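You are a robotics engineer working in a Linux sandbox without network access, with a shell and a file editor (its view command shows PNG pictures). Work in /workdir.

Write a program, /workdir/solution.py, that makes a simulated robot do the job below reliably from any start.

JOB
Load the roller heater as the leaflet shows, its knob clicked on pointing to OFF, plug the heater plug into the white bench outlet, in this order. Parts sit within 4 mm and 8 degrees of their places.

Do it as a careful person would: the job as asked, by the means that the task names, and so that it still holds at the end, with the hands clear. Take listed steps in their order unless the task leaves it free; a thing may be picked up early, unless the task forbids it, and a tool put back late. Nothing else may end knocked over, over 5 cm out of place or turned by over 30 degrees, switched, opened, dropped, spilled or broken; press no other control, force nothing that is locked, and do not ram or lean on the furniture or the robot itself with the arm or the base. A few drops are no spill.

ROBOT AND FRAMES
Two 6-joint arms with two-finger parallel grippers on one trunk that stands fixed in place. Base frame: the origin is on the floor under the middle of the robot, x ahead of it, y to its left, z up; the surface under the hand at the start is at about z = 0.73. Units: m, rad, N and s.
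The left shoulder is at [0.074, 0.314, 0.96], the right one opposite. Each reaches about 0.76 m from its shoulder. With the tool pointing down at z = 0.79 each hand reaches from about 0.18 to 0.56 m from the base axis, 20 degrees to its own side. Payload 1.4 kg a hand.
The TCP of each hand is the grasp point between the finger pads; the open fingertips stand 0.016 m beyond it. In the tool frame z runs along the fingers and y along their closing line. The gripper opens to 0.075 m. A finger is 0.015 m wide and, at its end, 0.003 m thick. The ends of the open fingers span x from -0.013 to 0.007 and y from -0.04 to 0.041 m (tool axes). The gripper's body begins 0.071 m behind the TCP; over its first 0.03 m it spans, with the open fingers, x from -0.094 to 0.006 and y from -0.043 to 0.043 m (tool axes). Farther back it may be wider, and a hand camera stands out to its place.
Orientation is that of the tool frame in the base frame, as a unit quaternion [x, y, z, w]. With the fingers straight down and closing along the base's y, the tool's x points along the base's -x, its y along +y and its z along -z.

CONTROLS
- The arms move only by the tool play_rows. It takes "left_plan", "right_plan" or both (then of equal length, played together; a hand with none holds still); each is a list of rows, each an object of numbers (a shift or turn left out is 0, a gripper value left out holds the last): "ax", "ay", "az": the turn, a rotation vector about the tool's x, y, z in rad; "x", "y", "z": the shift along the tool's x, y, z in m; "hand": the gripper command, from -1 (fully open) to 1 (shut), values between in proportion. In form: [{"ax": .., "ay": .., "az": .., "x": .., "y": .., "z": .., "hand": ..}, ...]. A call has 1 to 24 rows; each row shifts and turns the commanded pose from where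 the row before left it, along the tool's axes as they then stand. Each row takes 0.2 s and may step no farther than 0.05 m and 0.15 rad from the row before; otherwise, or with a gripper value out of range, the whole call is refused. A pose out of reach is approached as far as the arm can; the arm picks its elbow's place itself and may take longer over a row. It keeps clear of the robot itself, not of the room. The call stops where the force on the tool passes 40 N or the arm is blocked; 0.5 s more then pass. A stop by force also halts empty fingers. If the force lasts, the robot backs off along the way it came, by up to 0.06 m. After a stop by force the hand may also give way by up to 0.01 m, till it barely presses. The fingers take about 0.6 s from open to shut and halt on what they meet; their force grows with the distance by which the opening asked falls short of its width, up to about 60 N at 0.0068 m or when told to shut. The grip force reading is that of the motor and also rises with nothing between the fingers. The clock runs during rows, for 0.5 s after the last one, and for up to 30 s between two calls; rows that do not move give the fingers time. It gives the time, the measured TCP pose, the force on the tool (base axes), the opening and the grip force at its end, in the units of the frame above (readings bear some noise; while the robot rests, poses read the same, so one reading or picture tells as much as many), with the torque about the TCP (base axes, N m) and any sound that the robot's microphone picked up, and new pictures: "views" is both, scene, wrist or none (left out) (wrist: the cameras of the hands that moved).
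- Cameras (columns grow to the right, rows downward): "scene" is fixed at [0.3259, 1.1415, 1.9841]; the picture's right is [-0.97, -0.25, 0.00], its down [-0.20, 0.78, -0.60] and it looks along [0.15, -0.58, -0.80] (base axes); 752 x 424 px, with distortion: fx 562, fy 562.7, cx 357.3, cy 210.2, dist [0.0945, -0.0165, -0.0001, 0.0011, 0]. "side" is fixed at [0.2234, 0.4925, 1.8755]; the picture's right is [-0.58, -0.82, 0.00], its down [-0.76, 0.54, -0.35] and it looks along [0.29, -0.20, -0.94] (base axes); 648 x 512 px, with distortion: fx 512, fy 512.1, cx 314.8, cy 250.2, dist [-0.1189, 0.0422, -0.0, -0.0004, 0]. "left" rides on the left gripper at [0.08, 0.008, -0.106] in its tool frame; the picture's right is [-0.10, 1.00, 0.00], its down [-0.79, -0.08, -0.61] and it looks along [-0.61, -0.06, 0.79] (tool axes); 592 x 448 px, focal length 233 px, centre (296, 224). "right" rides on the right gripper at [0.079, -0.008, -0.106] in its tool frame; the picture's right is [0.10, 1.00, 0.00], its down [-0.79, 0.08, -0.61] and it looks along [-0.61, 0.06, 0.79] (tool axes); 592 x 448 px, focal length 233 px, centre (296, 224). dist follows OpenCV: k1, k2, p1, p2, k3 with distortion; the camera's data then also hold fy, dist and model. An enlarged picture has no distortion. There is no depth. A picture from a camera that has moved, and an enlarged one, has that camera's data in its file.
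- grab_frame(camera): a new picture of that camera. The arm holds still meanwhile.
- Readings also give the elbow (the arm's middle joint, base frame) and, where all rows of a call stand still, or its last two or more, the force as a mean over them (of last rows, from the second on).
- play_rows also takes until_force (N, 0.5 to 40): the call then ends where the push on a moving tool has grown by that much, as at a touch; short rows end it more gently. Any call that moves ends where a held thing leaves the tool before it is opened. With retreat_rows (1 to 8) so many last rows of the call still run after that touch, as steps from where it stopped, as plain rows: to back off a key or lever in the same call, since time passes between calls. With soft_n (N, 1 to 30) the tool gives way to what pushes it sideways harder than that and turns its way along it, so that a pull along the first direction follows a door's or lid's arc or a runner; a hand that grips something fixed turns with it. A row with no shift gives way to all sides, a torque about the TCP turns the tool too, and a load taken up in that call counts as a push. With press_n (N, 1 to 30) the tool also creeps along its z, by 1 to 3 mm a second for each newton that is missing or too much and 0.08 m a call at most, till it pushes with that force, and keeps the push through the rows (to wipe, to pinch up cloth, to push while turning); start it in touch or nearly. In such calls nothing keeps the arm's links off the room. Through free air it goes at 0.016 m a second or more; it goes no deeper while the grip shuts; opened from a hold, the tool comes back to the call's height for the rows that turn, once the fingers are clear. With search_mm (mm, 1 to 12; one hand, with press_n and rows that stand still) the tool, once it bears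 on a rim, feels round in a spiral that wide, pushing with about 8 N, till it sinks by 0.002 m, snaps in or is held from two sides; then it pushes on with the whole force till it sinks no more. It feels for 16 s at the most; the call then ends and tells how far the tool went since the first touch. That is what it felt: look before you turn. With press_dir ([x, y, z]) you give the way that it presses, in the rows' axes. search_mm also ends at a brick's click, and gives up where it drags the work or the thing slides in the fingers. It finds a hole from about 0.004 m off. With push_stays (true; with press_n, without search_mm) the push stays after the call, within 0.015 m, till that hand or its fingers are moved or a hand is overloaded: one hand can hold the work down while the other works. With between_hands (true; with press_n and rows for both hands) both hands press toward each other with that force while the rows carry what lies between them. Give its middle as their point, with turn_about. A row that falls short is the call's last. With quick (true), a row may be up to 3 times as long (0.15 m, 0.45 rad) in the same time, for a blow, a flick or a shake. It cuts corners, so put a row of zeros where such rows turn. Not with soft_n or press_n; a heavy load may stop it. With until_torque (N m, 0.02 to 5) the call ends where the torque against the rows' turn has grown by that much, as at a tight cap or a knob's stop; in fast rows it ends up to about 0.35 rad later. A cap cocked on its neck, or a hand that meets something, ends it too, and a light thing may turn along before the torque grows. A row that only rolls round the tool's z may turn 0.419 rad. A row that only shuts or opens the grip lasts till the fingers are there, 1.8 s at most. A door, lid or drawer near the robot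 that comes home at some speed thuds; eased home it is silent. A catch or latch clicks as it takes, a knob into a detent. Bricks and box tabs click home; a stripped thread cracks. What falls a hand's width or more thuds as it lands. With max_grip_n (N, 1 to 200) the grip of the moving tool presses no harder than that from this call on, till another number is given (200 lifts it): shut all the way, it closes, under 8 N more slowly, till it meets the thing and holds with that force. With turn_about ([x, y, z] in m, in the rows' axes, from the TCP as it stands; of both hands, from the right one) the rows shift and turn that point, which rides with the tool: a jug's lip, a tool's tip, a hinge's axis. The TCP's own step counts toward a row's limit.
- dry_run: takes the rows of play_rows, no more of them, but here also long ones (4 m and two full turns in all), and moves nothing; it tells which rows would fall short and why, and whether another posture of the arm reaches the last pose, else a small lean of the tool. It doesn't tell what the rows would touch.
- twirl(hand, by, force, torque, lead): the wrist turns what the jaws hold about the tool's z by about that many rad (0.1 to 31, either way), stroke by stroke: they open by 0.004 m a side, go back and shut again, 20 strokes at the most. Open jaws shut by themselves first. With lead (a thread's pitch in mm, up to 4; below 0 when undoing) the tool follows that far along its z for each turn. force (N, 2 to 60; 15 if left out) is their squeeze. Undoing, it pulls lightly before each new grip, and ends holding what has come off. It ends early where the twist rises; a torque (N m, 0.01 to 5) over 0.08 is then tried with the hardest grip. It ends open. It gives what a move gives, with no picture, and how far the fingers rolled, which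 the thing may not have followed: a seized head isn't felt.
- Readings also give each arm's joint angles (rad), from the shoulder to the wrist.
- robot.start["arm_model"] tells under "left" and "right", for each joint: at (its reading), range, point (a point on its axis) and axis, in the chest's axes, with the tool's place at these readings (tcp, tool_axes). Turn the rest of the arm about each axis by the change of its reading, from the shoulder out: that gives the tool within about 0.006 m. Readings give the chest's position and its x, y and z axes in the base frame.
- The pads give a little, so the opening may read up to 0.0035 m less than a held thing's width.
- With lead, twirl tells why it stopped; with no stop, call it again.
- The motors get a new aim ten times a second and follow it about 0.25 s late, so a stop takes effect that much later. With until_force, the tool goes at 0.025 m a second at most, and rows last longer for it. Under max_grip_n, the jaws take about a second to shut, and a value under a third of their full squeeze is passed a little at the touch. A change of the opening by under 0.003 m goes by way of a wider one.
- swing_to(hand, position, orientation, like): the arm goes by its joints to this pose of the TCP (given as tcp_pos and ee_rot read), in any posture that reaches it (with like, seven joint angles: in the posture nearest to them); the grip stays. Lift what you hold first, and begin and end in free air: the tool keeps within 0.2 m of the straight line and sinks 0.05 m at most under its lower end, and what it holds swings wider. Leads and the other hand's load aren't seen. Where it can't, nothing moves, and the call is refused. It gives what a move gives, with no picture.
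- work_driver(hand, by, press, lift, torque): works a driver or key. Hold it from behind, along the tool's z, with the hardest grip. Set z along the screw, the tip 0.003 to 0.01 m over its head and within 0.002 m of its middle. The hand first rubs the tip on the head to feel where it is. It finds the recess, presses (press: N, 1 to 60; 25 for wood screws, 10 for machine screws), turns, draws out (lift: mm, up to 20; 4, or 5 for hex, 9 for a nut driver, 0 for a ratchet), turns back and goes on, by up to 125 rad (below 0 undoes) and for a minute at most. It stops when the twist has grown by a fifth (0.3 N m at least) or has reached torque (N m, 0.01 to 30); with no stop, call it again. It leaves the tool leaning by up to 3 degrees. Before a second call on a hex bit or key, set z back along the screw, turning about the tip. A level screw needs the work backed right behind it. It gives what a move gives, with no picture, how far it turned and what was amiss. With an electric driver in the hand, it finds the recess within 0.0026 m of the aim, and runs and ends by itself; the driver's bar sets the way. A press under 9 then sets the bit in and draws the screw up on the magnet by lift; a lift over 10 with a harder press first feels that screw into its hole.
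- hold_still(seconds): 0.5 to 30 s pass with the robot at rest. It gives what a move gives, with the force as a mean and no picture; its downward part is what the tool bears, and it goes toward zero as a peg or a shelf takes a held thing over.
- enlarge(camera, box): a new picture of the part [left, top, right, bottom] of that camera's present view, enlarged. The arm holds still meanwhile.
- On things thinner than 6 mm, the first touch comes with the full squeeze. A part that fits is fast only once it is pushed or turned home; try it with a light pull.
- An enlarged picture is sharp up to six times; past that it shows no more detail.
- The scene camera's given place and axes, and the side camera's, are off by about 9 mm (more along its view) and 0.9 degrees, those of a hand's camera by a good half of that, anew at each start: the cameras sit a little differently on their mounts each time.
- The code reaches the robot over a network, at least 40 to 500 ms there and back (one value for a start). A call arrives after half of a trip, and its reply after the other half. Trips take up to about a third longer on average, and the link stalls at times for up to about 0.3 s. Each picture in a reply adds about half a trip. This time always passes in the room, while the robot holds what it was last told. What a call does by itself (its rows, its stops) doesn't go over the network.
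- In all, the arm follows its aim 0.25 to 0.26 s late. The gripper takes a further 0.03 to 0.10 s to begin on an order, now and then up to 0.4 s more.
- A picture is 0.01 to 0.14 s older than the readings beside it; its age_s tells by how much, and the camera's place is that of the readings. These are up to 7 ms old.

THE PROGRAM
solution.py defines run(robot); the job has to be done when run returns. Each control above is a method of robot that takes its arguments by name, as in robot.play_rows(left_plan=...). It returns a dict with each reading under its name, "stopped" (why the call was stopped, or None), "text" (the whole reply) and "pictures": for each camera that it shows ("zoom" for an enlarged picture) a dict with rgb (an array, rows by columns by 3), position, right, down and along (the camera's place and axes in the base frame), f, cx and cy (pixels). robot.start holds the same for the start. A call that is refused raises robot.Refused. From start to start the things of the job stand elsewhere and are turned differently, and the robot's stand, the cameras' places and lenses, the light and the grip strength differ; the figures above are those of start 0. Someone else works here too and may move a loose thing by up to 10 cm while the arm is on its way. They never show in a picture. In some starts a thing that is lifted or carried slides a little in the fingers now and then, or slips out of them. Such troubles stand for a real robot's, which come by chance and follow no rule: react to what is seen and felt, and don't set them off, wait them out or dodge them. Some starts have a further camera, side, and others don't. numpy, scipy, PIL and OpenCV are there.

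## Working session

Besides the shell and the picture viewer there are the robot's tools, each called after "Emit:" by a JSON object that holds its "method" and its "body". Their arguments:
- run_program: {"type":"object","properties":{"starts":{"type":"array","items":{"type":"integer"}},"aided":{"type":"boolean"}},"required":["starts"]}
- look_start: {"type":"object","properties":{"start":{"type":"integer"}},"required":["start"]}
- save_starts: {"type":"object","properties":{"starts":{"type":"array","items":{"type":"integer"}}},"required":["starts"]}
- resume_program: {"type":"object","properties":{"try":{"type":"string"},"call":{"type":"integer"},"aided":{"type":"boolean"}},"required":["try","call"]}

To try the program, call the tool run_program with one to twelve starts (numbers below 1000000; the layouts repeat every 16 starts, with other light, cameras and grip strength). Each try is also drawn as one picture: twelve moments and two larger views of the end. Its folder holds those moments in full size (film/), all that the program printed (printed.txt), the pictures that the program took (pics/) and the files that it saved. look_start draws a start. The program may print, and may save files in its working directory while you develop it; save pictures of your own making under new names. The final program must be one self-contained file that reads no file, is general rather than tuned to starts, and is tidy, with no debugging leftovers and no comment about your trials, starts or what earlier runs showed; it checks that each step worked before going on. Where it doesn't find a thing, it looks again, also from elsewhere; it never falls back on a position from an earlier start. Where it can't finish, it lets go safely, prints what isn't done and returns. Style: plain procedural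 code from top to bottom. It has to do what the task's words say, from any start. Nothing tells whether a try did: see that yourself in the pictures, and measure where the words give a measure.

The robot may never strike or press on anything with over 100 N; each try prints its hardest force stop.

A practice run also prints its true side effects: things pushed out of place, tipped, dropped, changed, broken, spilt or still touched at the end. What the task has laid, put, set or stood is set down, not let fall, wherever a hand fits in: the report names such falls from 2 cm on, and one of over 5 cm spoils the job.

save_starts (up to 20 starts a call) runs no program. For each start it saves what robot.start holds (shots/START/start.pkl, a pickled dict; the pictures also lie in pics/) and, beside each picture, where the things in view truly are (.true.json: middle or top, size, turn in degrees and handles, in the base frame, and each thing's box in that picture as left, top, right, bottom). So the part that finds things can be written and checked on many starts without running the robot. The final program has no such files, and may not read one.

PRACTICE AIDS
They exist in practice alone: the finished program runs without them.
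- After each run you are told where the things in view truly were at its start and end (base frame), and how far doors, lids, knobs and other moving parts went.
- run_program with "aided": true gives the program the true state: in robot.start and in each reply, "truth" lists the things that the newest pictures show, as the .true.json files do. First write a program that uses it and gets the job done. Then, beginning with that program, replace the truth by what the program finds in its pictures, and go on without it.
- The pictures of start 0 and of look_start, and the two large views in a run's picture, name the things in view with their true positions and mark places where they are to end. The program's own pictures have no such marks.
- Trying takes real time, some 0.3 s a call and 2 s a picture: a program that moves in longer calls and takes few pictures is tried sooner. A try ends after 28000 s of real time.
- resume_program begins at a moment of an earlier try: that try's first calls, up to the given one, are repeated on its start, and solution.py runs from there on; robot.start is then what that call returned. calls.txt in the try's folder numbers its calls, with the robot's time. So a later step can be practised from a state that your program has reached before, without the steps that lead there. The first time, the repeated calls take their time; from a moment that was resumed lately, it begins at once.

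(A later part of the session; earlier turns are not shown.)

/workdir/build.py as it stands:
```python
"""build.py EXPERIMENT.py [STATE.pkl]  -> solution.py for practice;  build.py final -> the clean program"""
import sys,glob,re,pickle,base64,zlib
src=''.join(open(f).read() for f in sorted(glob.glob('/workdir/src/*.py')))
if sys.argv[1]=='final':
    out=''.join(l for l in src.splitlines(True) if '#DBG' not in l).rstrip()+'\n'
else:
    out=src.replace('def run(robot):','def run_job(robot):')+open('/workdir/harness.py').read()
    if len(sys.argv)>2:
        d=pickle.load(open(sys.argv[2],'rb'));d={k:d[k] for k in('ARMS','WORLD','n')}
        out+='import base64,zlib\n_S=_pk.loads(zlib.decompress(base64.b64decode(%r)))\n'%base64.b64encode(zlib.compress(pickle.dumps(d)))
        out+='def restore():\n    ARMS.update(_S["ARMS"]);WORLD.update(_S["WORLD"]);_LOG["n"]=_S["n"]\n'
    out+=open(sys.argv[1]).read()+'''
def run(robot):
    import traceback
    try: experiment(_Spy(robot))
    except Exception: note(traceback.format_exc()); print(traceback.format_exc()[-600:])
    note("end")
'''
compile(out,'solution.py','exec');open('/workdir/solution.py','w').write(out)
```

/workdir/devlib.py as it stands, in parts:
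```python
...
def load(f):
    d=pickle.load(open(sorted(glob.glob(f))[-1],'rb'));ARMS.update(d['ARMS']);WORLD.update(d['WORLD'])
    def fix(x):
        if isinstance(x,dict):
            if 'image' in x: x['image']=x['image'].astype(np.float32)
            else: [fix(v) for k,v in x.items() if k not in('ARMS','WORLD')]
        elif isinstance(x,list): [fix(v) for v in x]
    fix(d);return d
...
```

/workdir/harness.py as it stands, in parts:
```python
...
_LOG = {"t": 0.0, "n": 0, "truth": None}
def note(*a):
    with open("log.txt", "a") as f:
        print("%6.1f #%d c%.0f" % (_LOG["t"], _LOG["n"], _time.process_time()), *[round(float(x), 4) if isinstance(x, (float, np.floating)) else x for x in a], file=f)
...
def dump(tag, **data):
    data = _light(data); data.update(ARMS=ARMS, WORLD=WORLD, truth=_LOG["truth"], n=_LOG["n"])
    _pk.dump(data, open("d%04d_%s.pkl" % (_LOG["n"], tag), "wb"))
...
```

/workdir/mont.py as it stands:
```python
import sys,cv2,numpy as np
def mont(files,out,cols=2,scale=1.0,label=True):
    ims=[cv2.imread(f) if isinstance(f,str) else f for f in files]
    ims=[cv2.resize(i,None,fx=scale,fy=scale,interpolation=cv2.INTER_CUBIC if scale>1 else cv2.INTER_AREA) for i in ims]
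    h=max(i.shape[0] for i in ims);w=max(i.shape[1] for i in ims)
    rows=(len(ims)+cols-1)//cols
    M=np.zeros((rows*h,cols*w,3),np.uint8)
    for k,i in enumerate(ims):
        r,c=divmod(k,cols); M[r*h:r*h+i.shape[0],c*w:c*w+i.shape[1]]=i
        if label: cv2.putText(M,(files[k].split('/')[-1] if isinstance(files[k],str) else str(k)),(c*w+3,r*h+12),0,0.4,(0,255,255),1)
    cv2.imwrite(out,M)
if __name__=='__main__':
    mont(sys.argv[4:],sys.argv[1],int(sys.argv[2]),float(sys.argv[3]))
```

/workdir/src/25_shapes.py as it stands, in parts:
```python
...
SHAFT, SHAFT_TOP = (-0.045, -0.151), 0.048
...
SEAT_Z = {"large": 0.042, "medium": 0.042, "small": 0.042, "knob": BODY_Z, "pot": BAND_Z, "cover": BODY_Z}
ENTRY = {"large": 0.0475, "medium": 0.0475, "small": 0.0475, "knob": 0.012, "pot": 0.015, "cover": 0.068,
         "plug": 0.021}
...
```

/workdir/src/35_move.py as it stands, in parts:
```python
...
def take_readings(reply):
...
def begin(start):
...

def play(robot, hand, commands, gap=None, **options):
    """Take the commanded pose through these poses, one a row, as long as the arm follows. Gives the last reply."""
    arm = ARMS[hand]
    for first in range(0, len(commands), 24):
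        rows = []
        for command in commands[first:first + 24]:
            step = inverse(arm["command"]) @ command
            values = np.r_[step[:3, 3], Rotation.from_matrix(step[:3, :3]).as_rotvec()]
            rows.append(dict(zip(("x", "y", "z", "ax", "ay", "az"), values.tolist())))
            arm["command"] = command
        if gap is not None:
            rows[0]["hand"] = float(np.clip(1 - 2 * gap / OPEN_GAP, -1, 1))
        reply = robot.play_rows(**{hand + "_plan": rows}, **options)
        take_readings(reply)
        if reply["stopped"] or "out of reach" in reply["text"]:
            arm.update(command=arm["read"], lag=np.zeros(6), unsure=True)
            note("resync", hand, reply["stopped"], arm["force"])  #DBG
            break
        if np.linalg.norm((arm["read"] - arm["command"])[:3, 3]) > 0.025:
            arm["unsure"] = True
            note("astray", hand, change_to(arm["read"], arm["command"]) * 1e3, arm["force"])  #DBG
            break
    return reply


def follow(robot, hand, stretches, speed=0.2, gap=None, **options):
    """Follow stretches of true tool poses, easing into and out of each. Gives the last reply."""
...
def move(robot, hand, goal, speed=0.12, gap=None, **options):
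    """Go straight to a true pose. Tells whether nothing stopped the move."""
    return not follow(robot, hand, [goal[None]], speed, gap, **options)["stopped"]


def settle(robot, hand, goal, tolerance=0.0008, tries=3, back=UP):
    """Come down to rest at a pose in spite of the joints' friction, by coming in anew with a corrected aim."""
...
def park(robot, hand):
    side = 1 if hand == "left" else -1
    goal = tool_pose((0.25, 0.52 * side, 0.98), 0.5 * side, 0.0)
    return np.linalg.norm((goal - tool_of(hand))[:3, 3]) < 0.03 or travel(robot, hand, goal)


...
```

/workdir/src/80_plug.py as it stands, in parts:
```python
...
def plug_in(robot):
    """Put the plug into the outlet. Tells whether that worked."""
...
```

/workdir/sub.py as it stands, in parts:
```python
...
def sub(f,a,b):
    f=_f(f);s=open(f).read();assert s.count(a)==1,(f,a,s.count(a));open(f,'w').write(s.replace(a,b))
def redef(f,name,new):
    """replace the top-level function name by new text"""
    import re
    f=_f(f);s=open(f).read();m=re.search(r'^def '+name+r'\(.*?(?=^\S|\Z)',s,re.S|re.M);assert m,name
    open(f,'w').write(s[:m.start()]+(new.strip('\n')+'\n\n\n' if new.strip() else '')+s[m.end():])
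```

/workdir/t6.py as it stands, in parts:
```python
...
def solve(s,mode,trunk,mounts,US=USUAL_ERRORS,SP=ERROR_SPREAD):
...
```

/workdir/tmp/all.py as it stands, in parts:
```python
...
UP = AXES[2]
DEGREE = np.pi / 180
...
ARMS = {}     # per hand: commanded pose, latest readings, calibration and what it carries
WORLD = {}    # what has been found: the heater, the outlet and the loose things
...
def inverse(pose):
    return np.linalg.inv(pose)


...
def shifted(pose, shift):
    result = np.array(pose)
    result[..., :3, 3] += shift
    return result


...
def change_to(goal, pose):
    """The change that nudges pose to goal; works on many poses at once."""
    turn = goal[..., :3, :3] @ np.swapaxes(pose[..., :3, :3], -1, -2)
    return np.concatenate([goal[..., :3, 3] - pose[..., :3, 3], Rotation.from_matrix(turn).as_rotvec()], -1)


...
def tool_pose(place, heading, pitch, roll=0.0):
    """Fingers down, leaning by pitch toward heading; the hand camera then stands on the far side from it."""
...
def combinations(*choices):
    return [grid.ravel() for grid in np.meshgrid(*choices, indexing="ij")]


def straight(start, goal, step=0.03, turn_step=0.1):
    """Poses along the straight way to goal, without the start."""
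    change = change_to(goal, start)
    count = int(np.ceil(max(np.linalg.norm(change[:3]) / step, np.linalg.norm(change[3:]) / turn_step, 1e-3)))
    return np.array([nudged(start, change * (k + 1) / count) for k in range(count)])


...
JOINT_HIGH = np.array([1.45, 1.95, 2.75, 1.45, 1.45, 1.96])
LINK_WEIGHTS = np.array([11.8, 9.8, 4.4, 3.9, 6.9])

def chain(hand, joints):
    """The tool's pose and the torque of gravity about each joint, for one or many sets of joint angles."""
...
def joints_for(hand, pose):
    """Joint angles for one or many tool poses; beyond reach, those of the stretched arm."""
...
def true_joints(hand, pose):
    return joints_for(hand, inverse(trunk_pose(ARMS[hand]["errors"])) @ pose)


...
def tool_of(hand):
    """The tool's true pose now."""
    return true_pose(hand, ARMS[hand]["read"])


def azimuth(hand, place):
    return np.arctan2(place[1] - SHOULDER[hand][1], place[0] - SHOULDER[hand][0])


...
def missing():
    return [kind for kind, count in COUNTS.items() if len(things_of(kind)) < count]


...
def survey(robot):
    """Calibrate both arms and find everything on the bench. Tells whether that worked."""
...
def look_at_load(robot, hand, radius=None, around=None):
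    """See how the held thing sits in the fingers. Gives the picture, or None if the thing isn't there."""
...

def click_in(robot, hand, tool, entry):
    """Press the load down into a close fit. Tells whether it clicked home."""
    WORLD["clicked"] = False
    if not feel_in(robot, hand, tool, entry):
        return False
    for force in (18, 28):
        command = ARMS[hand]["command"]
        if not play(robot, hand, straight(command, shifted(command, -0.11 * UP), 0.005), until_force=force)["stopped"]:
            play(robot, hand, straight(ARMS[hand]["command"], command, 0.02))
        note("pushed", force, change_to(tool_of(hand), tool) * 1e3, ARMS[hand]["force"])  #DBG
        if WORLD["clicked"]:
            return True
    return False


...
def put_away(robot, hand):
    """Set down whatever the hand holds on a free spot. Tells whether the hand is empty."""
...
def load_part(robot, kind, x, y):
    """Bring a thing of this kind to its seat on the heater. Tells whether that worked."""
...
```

```bash
cd /workdir && cp -r src old/src_c5 && head -5 runs/020_start6/calls.txt; ls runs/020_start6 | head -5; python - <<'E'
import pickle
T=pickle.load(open('truth.pkl','rb'))
t=T[0] if not isinstance(T,list) else T[0]
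print(type(t))
import itertools
for k in (t.items() if isinstance(t,dict) else t): print(str(k)[:150])
E
cat devlib.py sub.py
```

```text
1 2.1 s play_rows
2 6.1 s play_rows
3 7.3 s hold_still
4 7.3 s enlarge
5 11.8 s play_rows
calls.txt
d0085_survey.pkl
d0085_world.pkl
d0089_hover.pkl
d0096_load.pkl
<class 'list'>
{'name': 'large heated roller', 'centre': [0.477, 0.337, 0.761], 'size': [0.038, 0.036, 0.062], 'yaw': -142.0, 'tilt': 0, 'foot_top_z': [0.73, 0.792]}
{'name': 'large heated roller', 'centre': [0.433, 0.075, 0.761], 'size': [0.038, 0.036, 0.062], 'yaw': -24.0, 'tilt': 0, 'foot_top_z': [0.73, 0.792], 
{'name': 'large heated roller', 'centre': [0.508, 0.097, 0.761], 'size': [0.038, 0.036, 0.062], 'yaw': -69.0, 'tilt': 0, 'foot_top_z': [0.73, 0.792], 
{'name': 'large heated roller', 'centre': [0.436, -0.225, 0.761], 'size': [0.038, 0.036, 0.062], 'yaw': 172.0, 'tilt': 0, 'foot_top_z': [0.73, 0.792]}
{'name': 'medium heated roller', 'centre': [0.479, -0.094, 0.761], 'size': [0.03, 0.029, 0.062], 'yaw': 158.0, 'tilt': 0, 'foot_top_z': [0.73, 0.792],
{'name': 'medium heated roller', 'centre': [0.441, 0.292, 0.761], 'size': [0.03, 0.029, 0.062], 'yaw': 103.0, 'tilt': 0, 'foot_top_z': [0.73, 0.792], 
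{'name': 'medium heated roller', 'centre': [0.376, 0.279, 0.761], 'size': [0.03, 0.029, 0.062], 'yaw': 64.0, 'tilt': 0, 'foot_top_z': [0.73, 0.792], '
{'name': 'medium heated roller', 'centre': [0.454, 0.406, 0.761], 'size': [0.03, 0.029, 0.062], 'yaw': -67.0, 'tilt': 0, 'foot_top_z': [0.73, 0.792], 
{'name': 'small heated roller', 'centre': [0.417, 0.215, 0.761], 'size': [0.024, 0.023, 0.062], 'yaw': -25.0, 'tilt': 0, 'foot_top_z': [0.73, 0.792], 
{'name': 'small heated roller', 'centre': [0.397, -0.074, 0.761], 'size': [0.024, 0.023, 0.062], 'yaw': -104.0, 'tilt': 0, 'foot_top_z': [0.73, 0.792]
{'name': 'small heated roller', 'centre': [0.34, 0.004, 0.761], 'size': [0.024, 0.023, 0.062], 'yaw': -75.0, 'tilt': 0, 'foot_top_z': [0.73, 0.792], '
{'name': 'small heated roller', 'centre': [0.335, -0.125, 0.761], 'size': [0.024, 0.023, 0.062], 'yaw': 124.0, 'tilt': 0, 'foot_top_z': [0.73, 0.792]}
{'name': 'small heated roller', 'centre': [0.365, 0.099, 0.761], 'size': [0.024, 0.023, 0.062], 'yaw': 174.0, 'tilt': 0, 'foot_top_z': [0.73, 0.792], 
{'name': 'roller pin pot', 'centre': [0.486, 0.692, 0.752], 'size': [0.04, 0.04, 0.044], 'yaw': 125.0, 'tilt': 0, 'foot_top_z': [0.73, 0.774]}
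{'name': 'clear roller cover', 'centre': [0.648, 0.608, 0.779], 'size': [0.23, 0.168, 0.098], 'yaw': -100.0, 'tilt': 0, 'foot_top_z': [0.73, 0.828], '
{'name': 'heat knob', 'centre': [0.381, 0.443, 0.739], 'size': [0.03, 0.03, 0.018], 'yaw': 22.0, 'tilt': 0, 'foot_top_z': [0.73, 0.748], 'box': [253, 
import glob,pickle,json,sys,time
def _load():
    s=''.join(open(f).read() for f in sorted(glob.glob('/workdir/src/*.py')))
    open('/workdir/tmp/all.py','w').write(s)
    return compile(s,'/workdir/tmp/all.py','exec')
exec(_load())
from mont import mont
np.set_printoptions(precision=3,suppress=True,linewidth=200)
TR=pickle.load(open('/workdir/truth.pkl','rb'))
VERB=True
def note(*a):
    if VERB: print(*[round(x,4) if isinstance(x,float) else x for x in a])
def dump(*a,**k): pass
def loadlog(d): return pickle.load(open(d+'/log.pkl','rb'))
def start_of(s): return pickle.load(open(f'/workdir/shots/{s%16}/start.pkl','rb'))
def read_of(r,h): return pose_at(r[h+"_tcp_pos"],Rotation.from_quat(r[h+"_ee_rot"]).as_rotvec())
def bgr(view,scale=1): return cv2.resize(np.clip(view['image'][...,::-1],0,255).astype(np.uint8),None,fx=scale,fy=scale,interpolation=cv2.INTER_CUBIC)
def draw(view,model,pose,scale=2,img=None,col=(0,255,0),posts=()):
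    im=bgr(view,scale) if img is None else img
    E,u,n=edges_in(view,model,pose,posts)
    for a,b in zip(u,n[:,::-1]*[-1,1]):
        a=(a+.5)*scale-.5
        cv2.line(im,tuple(((a-b*1.5)*16).astype(int)),tuple(((a+b*1.5)*16).astype(int)),col,1,cv2.LINE_AA,4)
    return im
def load(f):
    d=pickle.load(open(sorted(glob.glob(f))[-1],'rb'));ARMS.update(d['ARMS']);WORLD.update(d['WORLD'])
    def fix(x):
        if isinstance(x,dict):
            if 'image' in x: x['image']=x['image'].astype(np.float32)
            else: [fix(v) for k,v in x.items() if k not in('ARMS','WORLD')]
        elif isinstance(x,list): [fix(v) for v in x]
    fix(d);return d
def truth(s,name): return [t for t in TR[s%16] if name in t['name']]
def sub(f,a,b):
    f='/workdir/src/'+f if '/' not in f else f
    s=open(f).read();assert s.count(a)==1,(f,a,s.count(a));open(f,'w').write(s.replace(a,b))
def shape_fit(groups,make,H,names,reaches=(8,6,4,3,2,2),sig=.003,faint=2.):
    """groups: dicts view,pose,spread ; make(H)->model whose row count doesn't depend on small changes of H"""
    H=dict(H)
    for g in groups: g.setdefault('start',g['pose'])
    for reach in reaches:
        M=make(H);Ms=[make({**H,k:H[k]+1e-6}) for k in names];As=np.eye(len(names))/sig**2;bs=np.zeros(len(names))
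        for g in groups:
            v=g['view'];pose,g['share'],A=fit_edges([v],M,g['pose'],g['spread'],(reach,),g.get('posts',()),faint=faint);g['pose']=pose
            if g['share']<.15: continue
            eye=carried(inverse(pose),v['pose'][:3,3]);E=M(eye);rows,u,n=edges_in(v,M,pose,g.get('posts',()))
            keys={tuple(r):i for i,r in enumerate(E)};idx=[keys[tuple(r)] for r in rows]
            off,st=nearest_edges(v,u,n,rows[:,9],reach);X=carried(pose,rows[:,:3])
            G=np.stack([((project(v,X+1e-5*e)-u)*n).sum(1)/1e-5 for e in np.eye(3)],1)
            Js=[]
            for m in Ms:
                E2=m(eye);Js.append((G*((E2[idx,:3]-rows[:,:3])@pose[:3,:3].T)).sum(1)/1e-6 if len(E2)==len(E) else np.zeros(len(rows)))
            Js=np.stack(Js,1);Js[np.abs(Js)>5e4]=0;J=np.hstack([G,np.cross(X-pose[:3,3],G),Js]);s=max(.5,reach/3)
            w=np.clip((st-faint)/(3*faint),0,1)/(1+(off/s)**2)**2/(2*s)**2
            A=J.T@(J*w[:,None]);b=J.T@(w*off);P=np.diag(1/np.array(g['spread'])**2);A[:6,:6]+=P;b[:6]-=P@change_to(pose,g['start'])
            K=np.linalg.solve(A[:6,:6],A[:6,6:]);As+=A[6:,6:]-A[6:,:6]@K;bs+=b[6:]-K.T@b[:6]
        for k,x in zip(names,np.linalg.solve(As,bs)): H[k]+=x
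    print(np.round([g['share'] for g in groups],2),{k:round(float(H[k])*1e3,2) for k in names})
    return H
def closeups(name):
    for s in (2,9,12,15):
        d=load(f'runs/009_start{s}/d*close.pkl')
        for v in d['close'][name]:
            if v: yield s,v
def crop(im,v,c,r,scale):
    u=project(v,c)*scale;h=int(r*v['f']/np.linalg.norm(c-v['pose'][:3,3])*scale);im=np.pad(im,((h,h),(h,h),(0,0)));x,y=np.clip(u.astype(int),0,np.array(im.shape[1::-1])-2*h)
    return cv2.resize(im[y:y+2*h,x:x+2*h],(300,300),interpolation=cv2.INTER_AREA)[::-1,::-1]
def layout(s):
    begin(start_of(s));WORLD.update(pickle.load(open('/workdir/tmp/lay.pkl','rb'))[s])
import glob
def _f(f): return glob.glob('/workdir/src/'+f+'*')[0] if '/' not in f else f
def sub(f,a,b):
    f=_f(f);s=open(f).read();assert s.count(a)==1,(f,a,s.count(a));open(f,'w').write(s.replace(a,b))
def redef(f,name,new):
    """replace the top-level function name by new text"""
    import re
    f=_f(f);s=open(f).read();m=re.search(r'^def '+name+r'\(.*?(?=^\S|\Z)',s,re.S|re.M);assert m,name
    open(f,'w').write(s[:m.start()]+(new.strip('\n')+'\n\n\n' if new.strip() else '')+s[m.end():])
```

```bash
cd /workdir && cat > ex/k1.py <<'E'
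def jac(hand,q):
    p=chain(hand,q)[0]
    return change_to(chain(hand,q+1e-6*np.eye(6))[0],p).T/1e-6
def experiment(robot):
    begin(robot.start);h="left";arm=ARMS[h];D=[]
    WORLD["unexplored"]=[]
    def rec(tag):
        r=robot.hold_still(seconds=0.6);take_readings(r)
        qc=joints_for(h,arm["command"]);q=joints_for(h,arm["raw"]);w=np.r_[r["left_wrist_force"],r["left_moment"]]
        tau=jac(h,q).T@w
        D.append((tag,qc,q,w,np.array(r["left_joint angles"]),tau))
        note(tag,"dq",(qc-q)*1e3,"tau",tau,"w",w,"pos",arm["raw"][:3,3]*1e3)
    p=np.array([0.42,0.56,0.73]);g=tool_pose(p+0.06*UP,azimuth(h,p),35*DEGREE)
    move(robot,h,g,0.2,0.0);rec("air")
    move(robot,h,shifted(g,-0.03*UP),0.05);rec("air")
    move(robot,h,shifted(g,-0.07*UP),0.03);rec("touch")
    base=arm["command"];q0=joints_for(h,base)
    for j,d in enumerate((0.01,0.02,0.02,0.05,0.03,0.03)):
        for s in (1,-1):
            play(robot,h,[chain(h,q0+s*d*np.eye(6)[j])[0]]*2);rec("j%d%+d"%(j,s))
    play(robot,h,[base]*2);rec("base")
    A=np.array([d[1]-d[2] for d in D[2:]]);T=np.array([d[5] for d in D[2:]])
    K=np.array([np.polyfit(A[:,j],T[:,j],1) for j in range(6)]);note("K",K[:,0],K[:,1])
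    _pk.dump(D,open("D.pkl","wb"))
    k=np.clip(np.abs(K[:,0]),5,200);q=D[-1][2];dq=jac(h,q).T@np.array([0,0,-1,0,0,0.])/k
    for F in (8,14,20,26,32):
        goal=chain(h,q+F*dq)[0]
        rows=straight(arm["command"],goal,0.01,0.04)
        for c in rows:
            step=inverse(arm["command"])@c;v=np.r_[step[:3,3],Rotation.from_matrix(step[:3,:3]).as_rotvec()];arm["command"]=c
            r=robot.play_rows(left_plan=[dict(zip(("x","y","z","ax","ay","az"),v.tolist()))]);take_readings(r)
        note("cmd",change_to(goal,chain(h,q)[0])*1e3);rec("F%d"%F)
    _pk.dump(D,open("D.pkl","wb"))
    play(robot,h,straight(arm["command"],g,0.03))
E
python build.py ex/k1.py
```

```text
(no output)
```

Emit:
{"method": "run_program", "body": {"starts": [0]}}

```text
start 0: the program ran to its end; ended at 91 s after 61 calls; force stops 0; side effects: none; picture: runs/021_start0/film.png
truly, at the start (base frame, m): large heated roller middle [0.477, 0.337, 0.761], turned -142.0 degrees; large heated roller middle [0.433, 0.075, 0.761], turned -24.0 degrees; large heated roller middle [0.508, 0.097, 0.761], turned -69.0 degrees; large heated roller middle [0.436, -0.225, 0.761], turned 172.0 degrees; medium heated roller middle [0.479, -0.094, 0.761], turned 158.0 degrees; medium heated roller middle [0.441, 0.292, 0.761], turned 103.0 degrees; medium heated roller middle [0.376, 0.279, 0.761], turned 64.0 degrees; medium heated roller middle [0.454, 0.406, 0.761], turned -67.0 degrees; small heated roller middle [0.417, 0.215, 0.761], turned -25.0 degrees; small heated roller middle [0.397, -0.074, 0.761], turned -104.0 degrees; small heated roller middle [0.34, 0.004, 0.761], turned -75.0 degrees; small heated roller middle [0.335, -0.125, 0.761], turned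 124.0 degrees; small heated roller middle [0.365, 0.099, 0.761], turned 174.0 degrees; roller pin pot middle [0.486, 0.692, 0.752], turned 125.0 degrees; clear roller cover middle [0.648, 0.608, 0.779], turned -100.0 degrees; heat knob middle [0.381, 0.443, 0.739], turned 22.0 degrees
truly, at the end (base frame, m): large heated roller middle [0.477, 0.337, 0.761], turned -142.0 degrees; large heated roller middle [0.433, 0.075, 0.761], turned -24.0 degrees; large heated roller middle [0.508, 0.097, 0.761], turned -69.0 degrees; large heated roller middle [0.436, -0.225, 0.761], turned 172.0 degrees; medium heated roller middle [0.479, -0.094, 0.761], turned 158.0 degrees; medium heated roller middle [0.441, 0.292, 0.761], turned 103.0 degrees; medium heated roller middle [0.376, 0.279, 0.761], turned 64.0 degrees; medium heated roller middle [0.454, 0.406, 0.761], turned -67.0 degrees; small heated roller middle [0.417, 0.215, 0.761], turned -25.0 degrees; small heated roller middle [0.397, -0.074, 0.761], turned -104.0 degrees; small heated roller middle [0.34, 0.004, 0.761], turned -75.0 degrees; small heated roller middle [0.335, -0.125, 0.761], turned 124.0 degrees; small heated roller middle [0.365, 0.099, 0.761], turned 174.0 degrees; roller pin pot middle [0.486, 0.692, 0.752], turned 125.0 degrees; clear roller cover middle [0.648, 0.608, 0.779], turned -100.0 degrees; heat knob middle [0.381, 0.443, 0.739], turned 22.0 degrees
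```

```bash
cd /workdir && cat runs/021_start0/log.txt | cut -c1-260
```

```text
   4.9 #2 c1 air dq [ -2.95   9.64   2.37 -15.64   9.5   -0.34] tau [ 0.02 -0.01 -0.2   0.13 -0.02 -0.03] w [-0.6  -0.4   0.3  -0.03 -0.02  0.01] pos [420.1 561.3 795.3]
   8.6 #4 c1 air dq [ 0.5   7.88 -1.36 -5.63  5.39  0.44] tau [ 0.26 -0.19  0.11 -0.03  0.09 -0.02] w [-0.3   0.4   0.5  -0.03  0.01  0.04] pos [423.2 562.8 766.6]
  13.4 #6 c1 touch dq [  0.87  33.69   1.98 -27.58   5.19   0.75] tau [ 0.11 -2.36 -0.34  0.41  0.05  0.03] w [-5.   -3.3   8.7   0.    0.02 -0.01] pos [422.8 562.8 734.4]
  16.4 #8 c1 j0+1 dq [  6.8   34.64   4.54 -24.36   7.59  -0.53] tau [-0.35 -2.27 -0.45  0.42 -0.15 -0.04] w [-4.6  -4.3   8.5   0.01 -0.05 -0.01] pos [421.8 563.9 734.5]
  19.4 #10 c1 j0-1 dq [ -5.48  33.37   0.13 -30.74   1.43   0.53] tau [ 0.17 -2.29 -0.11  0.26  0.05  0.05] w [-4.4  -2.6   8.    0.   -0.02 -0.04] pos [423.4 562.  734.4]
  22.3 #12 c1 j1+1 dq [ -0.49  53.21   2.1  -28.21   3.59  -1.12] tau [-0.05 -3.72 -0.23  0.48 -0.01 -0.  ] w [-6.7  -5.   13.2  -0.02  0.03  0.  ] pos [422.  563.4 734.1]
  25.2 #14 c1 j1-1 dq [  0.04  14.01   1.21 -27.89   4.46  -2.31] tau [-0.07 -1.33 -0.59  0.44 -0.02  0.02] w [-3.8  -2.9   5.6   0.02  0.   -0.02] pos [422.7 563.5 734.7]
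  28.2 #16 c1 j2+1 dq [  0.55  31.47  13.25 -37.71   2.59  -1.06] tau [ 0.06 -2.4  -0.98  0.76  0.01 -0.02] w [-6.8  -4.8   9.9  -0.01 -0.04  0.01] pos [423.2 563.9 734.6]
  31.1 #18 c1 j2-1 dq [ 1.11 34.01 -7.3  -7.21  0.97  2.89] tau [ 0.17 -3.21  0.31  0.07  0.08  0.05] w [-4.7  -2.9  10.4   0.02  0.01 -0.02] pos [422.5 563.2 734. ]
  34.1 #20 c1 j3+1 dq [ 2.09 33.76  1.13 20.07  1.49  2.78] tau [ 0.37 -2.16 -0.    0.2   0.15  0.06] w [-4.1  -1.9   7.4   0.01  0.01 -0.02] pos [422.7 562.7 734.4]
  37.1 #22 c1 j3-1 dq [ -0.2   15.8    1.03 -14.68   1.12  -1.22] tau [-0.22 -0.29 -0.35  0.21 -0.07  0.02] w [-1.2  -1.4   1.6   0.01  0.02 -0.03] pos [430.2 569.7 733.9]
  40.0 #24 c1 j4+1 dq [-0.18 15.59 -2.38 26.68 25.69  2.96] tau [-0.31 -0.98  0.5  -0.24 -0.12 -0.02] w [ 0.1  -0.7   2.3   0.02 -0.04 -0.02] pos [429.4 570.  733.7]
  43.1 #26 c1 j4-1 dq [  0.97  15.42  -3.59  25.53 -19.55  -2.12] tau [ 0.18 -0.68  0.38 -0.2   0.09  0.04] w [-0.4   0.2   1.5   0.07 -0.04  0.  ] pos [431.2 567.9 733.8]
  46.0 #28 c1 j5+1 dq [-0.4  14.8  -5.06 22.78  8.9  12.57] tau [-0.09 -1.18  0.61 -0.28 -0.06 -0.03] w [-0.2  -0.4   2.8   0.   -0.06  0.  ] pos [430.2 569.1 733.6]
  49.0 #30 c1 j5-1 dq [-1.77 14.63 -5.94 21.4   2.36 -2.19] tau [ 0.1  -1.05  0.33 -0.15  0.05 -0.  ] w [-1.   -0.5   2.8   0.05 -0.05  0.02] pos [430.4 568.9 733.6]
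  51.9 #32 c1 base dq [ 2.   14.74 -4.9  24.28  1.47  9.17] tau [-0.3  -0.83 -0.31  0.2  -0.09 -0.02] w [-1.9  -2.2   3.3   0.03 -0.01  0.01] pos [431.  568.4 733.7]
  51.9 #32 c1 K [-28.98 -77.34 -71.29 -10.33  -5.41  -2.32] [-0.    0.22 -0.11  0.14  0.02  0.01]
  58.0 #37 c1 cmd [-35.39 -25.65 -34.32 -95.97 132.38  -0.4 ]
  59.6 #38 c1 F8 dq [ -0.02  45.2  -27.54  86.18   1.01  -2.  ] tau [-0.35 -3.06  1.66 -0.74 -0.13  0.01] w [-0.1  -0.9   7.2   0.04 -0.04 -0.04] pos [430.  567.5 732.9]
  65.6 #43 c1 cmd [ -63.68  -46.14  -55.5  -167.98  231.64   -0.67]
  67.2 #44 c1 F14 dq [  0.87  80.37 -43.24 152.78   1.33   3.27] tau [ 0.27 -5.44  2.34 -1.01  0.1   0.03] w [-3.   -1.4  13.9   0.09 -0.12 -0.01] pos [428.5 565.5 731.8]
  73.1 #49 c1 cmd [ -93.05  -67.41  -72.6  -240.02  330.88   -0.91]
  74.7 #50 c1 F20 dq [  1.7  114.55 -55.1  226.41   3.5    5.1 ] tau [-0.29 -8.12  3.82 -1.68 -0.15 -0.07] w [-2.5  -2.6  20.3   0.06 -0.17  0.01] pos [426.8 563.2 730.1]
  77.7 #52 c1   text: stopped in row 1 (left hand): the arm was blocked (hand on something outside); the commanded pose is now the measured one
  80.0 #54 c1 cmd [-123.11  -89.18  -85.52 -312.09  430.09   -1.11]
  81.6 #55 c1 F26 dq [  1.36 148.44 -80.93 312.62  -2.41   4.9 ] tau [ 0.05 -1.38  0.79 -0.39  0.05 -0.  ] w [-0.2  -0.1   3.1   0.07 -0.04  0.03] pos [430.9 567.5 733.3]
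  86.4 #59 c1 cmd [-153.47 -111.17  -94.23 -384.18  529.29   -1.28]
  88.0 #60 c1 F32 dq [   3.06  180.63 -116.17  351.85   -1.15    3.33] tau [ 0.63 -4.84  1.97 -0.84  0.23  0.07] w [-3.5  -0.8  12.5   0.08 -0.11 -0.01] pos [430.9 566.3 732.8]
  90.6 #61 c1 astray left [  41.79   29.46  107.7   255.54 -356.93    1.98] [0.2 0.1 0.3]
  90.6 #61 c1 end
```

```bash
cd /workdir && ls runs | tr '\n' ' '; echo; grep -h -i "search\|felt\|snap\|spiral" runs/01[3-9]*/log.txt | grep text: | cut -c1-330 | sed 's/^ *[0-9.]* #[0-9]* c[0-9]* *//' | head -60; for s in 1 6 13; do grep "approach left knob" runs/020_start$s/log.txt | head -2; done
```

```text
002_start0 003_start1 004_start0 004_start1 004_start2 004_start3 004_start4 004_start5 004_start6 004_start7 005_start0 006_start1 006_start14 006_start3 006_start7 007_start18 007_start31 007_start36 007_start41 008_start100 008_start101 008_start102 008_start104 008_start106 008_start110 008_start111 008_start113 009_start12 009_start15 009_start2 009_start9 010_start0 010_start1 010_start10 010_start14 010_start3 010_start4 010_start5 010_start6 010_start7 010_start8 011_start8 012_start8 013_start0 013_start11 013_start13 014_start0 015_start13 016_start0 016_start13 016_start2 016_start9 017_start13 018_start0 018_start14 018_start4 018_start8 019_start13 019_start14 019_start5 019_start9 020_start1 020_start13 020_start14 020_start6 021_start0 
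text: the left tool went since the first touch: [0.001, -0.0011, -0.0107] | heard: snap | stopped in row 4 (left hand): it sank and bears again, or is held from two sides; the commanded pose is now the measured one
text: the left tool went since the first touch: [0.001, -0.0005, -0.009] | heard: snap
text: the left tool went since the first touch: [-0.0002, 0.0005, -0.0007] | heard: snap | stopped in row 4 (left hand): it sank and bears again, or is held from two sides; the commanded pose is now the measured one
text: the left tool went since the first touch: [0.0002, 0.0003, -0.0008] | heard: snap | stopped in row 4 (left hand): it sank and bears again, or is held from two sides; the commanded pose is now the measured one
text: the left tool went since the first touch: [0.0001, -0.0001, -0.0008] | heard: snap | stopped in row 4 (left hand): it sank and bears again, or is held from two sides; the commanded pose is now the measured one
text: heard: snap
text: heard: snap
text: the left tool went since the first touch: [-0.0003, -0.0001, -0.0008] | heard: snap | stopped in row 4 (left hand): it sank and bears again, or is held from two sides; the commanded pose is now the measured one
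text: the left tool went since the first touch: [0.0005, -0.0003, -0.0103] | heard: snap
text: the left tool went since the first touch: [0.0, 0.0001, -0.0008] | heard: snap | stopped in row 4 (left hand): it sank and bears again, or is held from two sides; the commanded pose is now the measured one
text: the left tool went since the first touch: [0.0006, -0.0003, -0.0081] | heard: snap
 691.8 #384 c96 approach left knob [459.32 436.87 727.88] -1.413 19.9904
 820.9 #451 c101 approach left knob [414.24 291.63 730.  ] -0.5784 20.0
 621.5 #354 c76 approach left knob [457.33 382.76 730.11] -0.6821 20.0115
 722.0 #415 c81 approach left knob [418.51 297.95 730.  ] -0.6611 20.0
 741.0 #347 c77 approach left knob [383.03 756.36 730.28] -0.6349 24.9936
```

```bash
cd /workdir && for r in 016_start0 016_start13 016_start2 016_start9 018_start0 018_start4 018_start8 019_start5 019_start9 019_start13; do echo == $r; grep -n "pressed\|pushed\|text:.*\(snap\|pop\|touch\|gave\|drag\)\|feel" runs/$r/log.txt | cut -c1-200 | head -14; done; sed -n '/^def click_in/,/^def put_on/p;/^def press_down/,/^def /p' old/src_c4/60_handle.py
```

```text
== 016_start0
== 016_start13
230: 758.3 #358 c72   text: the left tool went since the first touch: [0.001, -0.0011, -0.0107] | heard: snap | stopped in row 4 (left hand): it sank and bears again, or is held from two sides; the co
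248: 815.8 #377 c77   text: the left tool went since the first touch: [0.0003, -0.0001, 0.0004]
== 016_start2
258: 759.3 #384 c75   text: the left tool went since the first touch: [-0.0007, 0.0002, -0.001] | stopped in row 4 (left hand): it sank and bears again, or is held from two sides; the commanded pose i
275: 814.2 #403 c77   text: the left tool went since the first touch: [0.0006, 0.0005, -0.0004]
294: 860.8 #421 c81   text: the left tool went since the first touch: [-0.0017, 0.0021, 0.0012]
== 016_start9
== 018_start0
28: 230.2 #97 c40   text: the left tool went since the first touch: [-0.0002, 0.0005, -0.0007] | heard: snap | stopped in row 4 (left hand): it sank and bears again, or is held from two sides; the com
220: 500.4 #215 c55   text: the left tool went since the first touch: [-0.0004, -0.0003, -0.0074] | stops so far: 1, the hardest at 40 N
== 018_start4
53: 279.4 #145 c52   text: the left tool went since the first touch: [0.0001, -0.0001, -0.0008] | heard: snap | stopped in row 4 (left hand): it sank and bears again, or is held from two sides; the co
56: 280.4 #146 c52   text: heard: pop
60: 286.9 #150 c52   text: heard: snap
146: 491.6 #257 c69   text: the left tool went since the first touch: [0.0006, -0.0002, -0.0068]
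== 018_start8
31: 203.6 #95 c53   text: the left tool went since the first touch: [-0.0006, 0.0003, -0.0006] | stopped in row 4 (left hand): it sank and bears again, or is held from two sides; the commanded pose is
34: 206.6 #96 c53   text: heard: snap
36: 206.6 #96 c53 pressed [ 0.68  0.03 -4.76  5.   -1.43 -4.3 ] [-8.6  0.9 20.6]
119: 401.9 #198 c68   text: the left tool went since the first touch: [0.0008, -0.0002, -0.0066]
== 019_start5
244: 656.0 #362 c88   text: the left tool went since the first touch: [-0.0003, -0.0001, -0.0008] | heard: snap | stopped in row 4 (left hand): it sank and bears again, or is held from two sides; the 
309: 829.1 #452 c98   text: the left tool went since the first touch: [0.0005, -0.0003, -0.0103] | heard: snap
314: 830.0 #453 c98 pushed 1 [ 0.62 -0.33  3.15 -1.21 -3.41 -0.66] [-0.8  0.5  1.2]
== 019_start9
251: 676.5 #379 c86   text: the left tool went since the first touch: [0.0001, -0.0004, 0.0002]
256: 677.3 #380 c86 pushed 1 [  2.62  -0.     2.67   0.75 -13.75  -0.06] [ 0.5 -0.5  0.1]
266: 705.9 #390 c86   text: the left tool went since the first touch: [0.0001, -0.0007, -0.0003]
271: 706.7 #391 c86 pushed 1 [ 0.67  0.59  2.59  8.96 -6.23 -3.45] [ 0.1  0.  -0.3]
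281: 720.9 #401 c86   text: the left tool went since the first touch: [0.0, 0.0001, -0.0008] | heard: snap | stopped in row 4 (left hand): it sank and bears again, or is held from two sides; the comma
359: 914.9 #510 c98   text: the left tool went since the first touch: [0.0006, -0.0003, -0.0081] | heard: snap
364: 915.8 #511 c98 pushed 1 [ 0.4  -0.91  2.76 -5.82 -2.31  0.22] [0.  0.5 0.6]
== 019_start13
229: 770.7 #353 c73   text: the left tool went since the first touch: [0.0003, 0.0006, 0.0002]
234: 771.9 #354 c73 pushed 1 [  4.04  -0.64   3.98  -1.94 -20.5   -1.74] [0.  0.  0.5]
def click_in(robot, hand, tool, force):
    """Press the load down into a close fit, feeling round for it. Tells whether it went in and is fast."""
    heard = press_down(robot, hand, force, 4, search_mm=4)["text"]
    note("felt", change_to(tool_of(hand), tool) * 1e3, ARMS[hand]["force"])  #DBG
    if (tool_of(hand) - tool)[2, 3] > 0.005:
        return False
    if "snap" not in heard:
        heard = press_down(robot, hand, force + 10, 12)["text"]
        note("pressed", change_to(tool_of(hand), tool) * 1e3, ARMS[hand]["force"])  #DBG
    before = tool_of(hand)  #DBG
    for rise in (0.004, 0.008, 0.012):  #DBG
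        move(robot, hand, shifted(before, rise * UP), 0.03)  #DBG
        note("pull", rise, change_to(tool_of(hand), tool) * 1e3, ARMS[hand]["force"])  #DBG
    move(robot, hand, before, 0.03)  #DBG
    press_down(robot, hand, force, 12)  #DBG
    note("again", change_to(tool_of(hand), tool) * 1e3, ARMS[hand]["force"])  #DBG
    return True


def put_on_heater(robot, hand, seat):
```

```bash
cd /workdir && python - <<'E'
from sub import *
redef('60','feel_in','''
def pressing(hand, force):
    """The command that makes the soft joints press the load down where it is, as straight as the wrist allows."""
    joints = true_joints(hand, tool_of(hand))
    places = (chain(hand, joints + np.vstack([np.zeros(6), 1e-6 * np.eye(6)]))[0] @ ARMS[hand]["load"]["offset"])[:, :3, 3]
    bends = (places[1:] - places[0]) / 1e-6 / STIFFNESS[:, None]
    down = -force * bends[:, 2]
    sideways = np.linalg.solve(bends[3:5, :2], np.clip(down[3:5], -WRIST_BEND, WRIST_BEND) - down[3:5])
    return chain(hand, joints_for(hand, ARMS[hand]["read"]) + down + bends[:, :2] @ sideways)[0]


def bend_to(robot, hand, command):
    """Take the command to a pose joint by joint alike, so that the push keeps its direction, and stay a moment."""
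    start, goal = joints_for(hand, np.array([ARMS[hand]["command"], command]))
    steps = np.linspace(start, goal, 2 + int(np.abs(goal - start).max() / 0.035))[1:]
    return not play(robot, hand, list(chain(hand, steps)[0]) + [command] * 2, leash=1.0)["stopped"]


def press_home(robot, hand):
    """Press the load down ever harder till it clicks, then ease off. Tells whether it clicked."""
    arm = ARMS[hand]
    WORLD["clicked"] = False
    for force in (8, 13, 18, 23, 28, 33):
        if arm["load"] is None or WORLD["clicked"] or not bend_to(robot, hand, pressing(hand, force)):
            break
        note("pushed", force, (tool_of(hand) - WORLD["aim"])[:3, 3] * 1e3, change_to(tool_of(hand), WORLD["aim"])[3:] * 1e3, arm["force"], np.array(_LOG["reply"][hand + "_moment"]), (joints_for(hand, arm["command"]) - joints_for(hand, arm["read"])) * 1e3)  #DBG
    bend_to(robot, hand, shifted(arm["read"], -0.004 * UP))
    note("eased", change_to(tool_of(hand), WORLD["aim"]) * 1e3, arm["force"])  #DBG
    return WORLD["clicked"]


def feel_in(robot, hand, tool, entry):
    """Dip the load toward a close fit, each time where that is likeliest to be, till it sinks in."""
    arm = ARMS[hand]
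    shifts = np.transpose(combinations(*[np.arange(-0.003, 0.0031, 0.00025)] * 2, [0]))
    chances = np.exp(-0.5 * (shifts ** 2).sum(1) / 0.0011 ** 2)
    for attempt in range(14):
        aim = shifted(tool, shifts[chances.argmax()] + (entry - 0.012) * UP)
        way = [shifted(aim, 0.018 * UP)[None], aim[None]]
        if follow(robot, hand, way[not attempt:], 0.04)["stopped"] or arm["load"] is None:
            break
        landed = (tool_of(hand) - tool)[:3, 3]
        note("feel", shifts[chances.argmax(), :2] * 1e3, change_to(tool_of(hand), tool) * 1e3, arm["force"])  #DBG
        if landed[2] < entry - 0.0025:
            return True
        arm["lag"][:2] += 0.6 * (shifts[chances.argmax()] - landed)[:2]
        chances *= 1 - 0.85 * np.exp(-0.5 * ((shifts - landed)[:, :2] ** 2).sum(1) / 0.0007 ** 2)
    return False
''')
redef('60','click_in','''
def click_in(robot, hand, tool, entry):
    """Feel the load into a close fit and press it home. Tells whether it clicked."""
    WORLD["aim"] = tool  #DBG
    dump("aim", tool=tool)  #DBG
    return feel_in(robot, hand, tool, entry) and press_home(robot, hand)
''')
sub('35','def play(robot, hand, commands, gap=None, **options):','def play(robot, hand, commands, gap=None, leash=0.025, **options):')
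sub('35','[:3, 3]) > 0.025:','[:3, 3]) > leash:')
sub('20','LINK_WEIGHTS =','STIFFNESS = np.array([75, 75, 75, 8, 8, 8])\nWRIST_BEND = 0.2    # how far a wrist joint may be commanded past where it is held\nLINK_WEIGHTS =')
sub('25','"knob": 0.012,','"knob": 0.01,')
E
cat > ex/k2.py <<'E'
_click_in=click_in
def click_in(robot,hand,tool,entry):
    n=4 if ARMS[hand]["load"]["kind"]=="knob" else 2
    for k in range(n):
        ok=_click_in(robot,hand,tool,entry);note("RESULT",ARMS[hand]["load"] and ARMS[hand]["load"]["kind"],ok)
        if k==n-1 or ARMS[hand]["load"] is None: return True
        if ok:
            for f in (-8,-14,-20,-26,-32):
                bend_to(robot,hand,pressing(hand,f));note("pull",f,change_to(tool_of(hand),tool)*1e3,ARMS[hand]["force"])
                if not WORLD["clicked"]: break
            bend_to(robot,hand,ARMS[hand]["read"])
            if WORLD["clicked"]: return True
        move(robot,hand,shifted(tool_of(hand),0.03*UP))
        kind=ARMS[hand]["load"]["kind"];goal=tool@ARMS[hand]["load"]["offset"]
        move(robot,hand,shifted(tool,(entry+0.018)*UP));look_at_load(robot,hand,0.07)
        tool=goal@inverse(ARMS[hand]["load"]["offset"])
        settle(robot,hand,shifted(tool,(entry+0.005)*UP))
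def experiment(robot):
    begin(robot.start)
    note("survey", survey(robot), missing());dump("state")
    note("PART",load_part(robot,"knob",*SHAFT));dump("state")
    note("PLUG",plug_in(robot))
    for hand in ARMS:
        put_away(robot, hand);park(robot, hand)
E
python build.py ex/k2.py
```

```text
(no output)
```

```bash
cd /workdir && python - <<'E'
from sub import *
sub('60','bend_to(robot, hand, shifted(arm["read"], -0.004 * UP))','bend_to(robot, hand, arm["read"])')
sub('ex/k2.py','if not WORLD["clicked"]: break','if (tool_of(hand)-tool)[2,3]>0.012: WORLD["clicked"]=False\n                if not WORLD["clicked"]: break')
E
python build.py ex/k2.py
```

```text
(no output)
```

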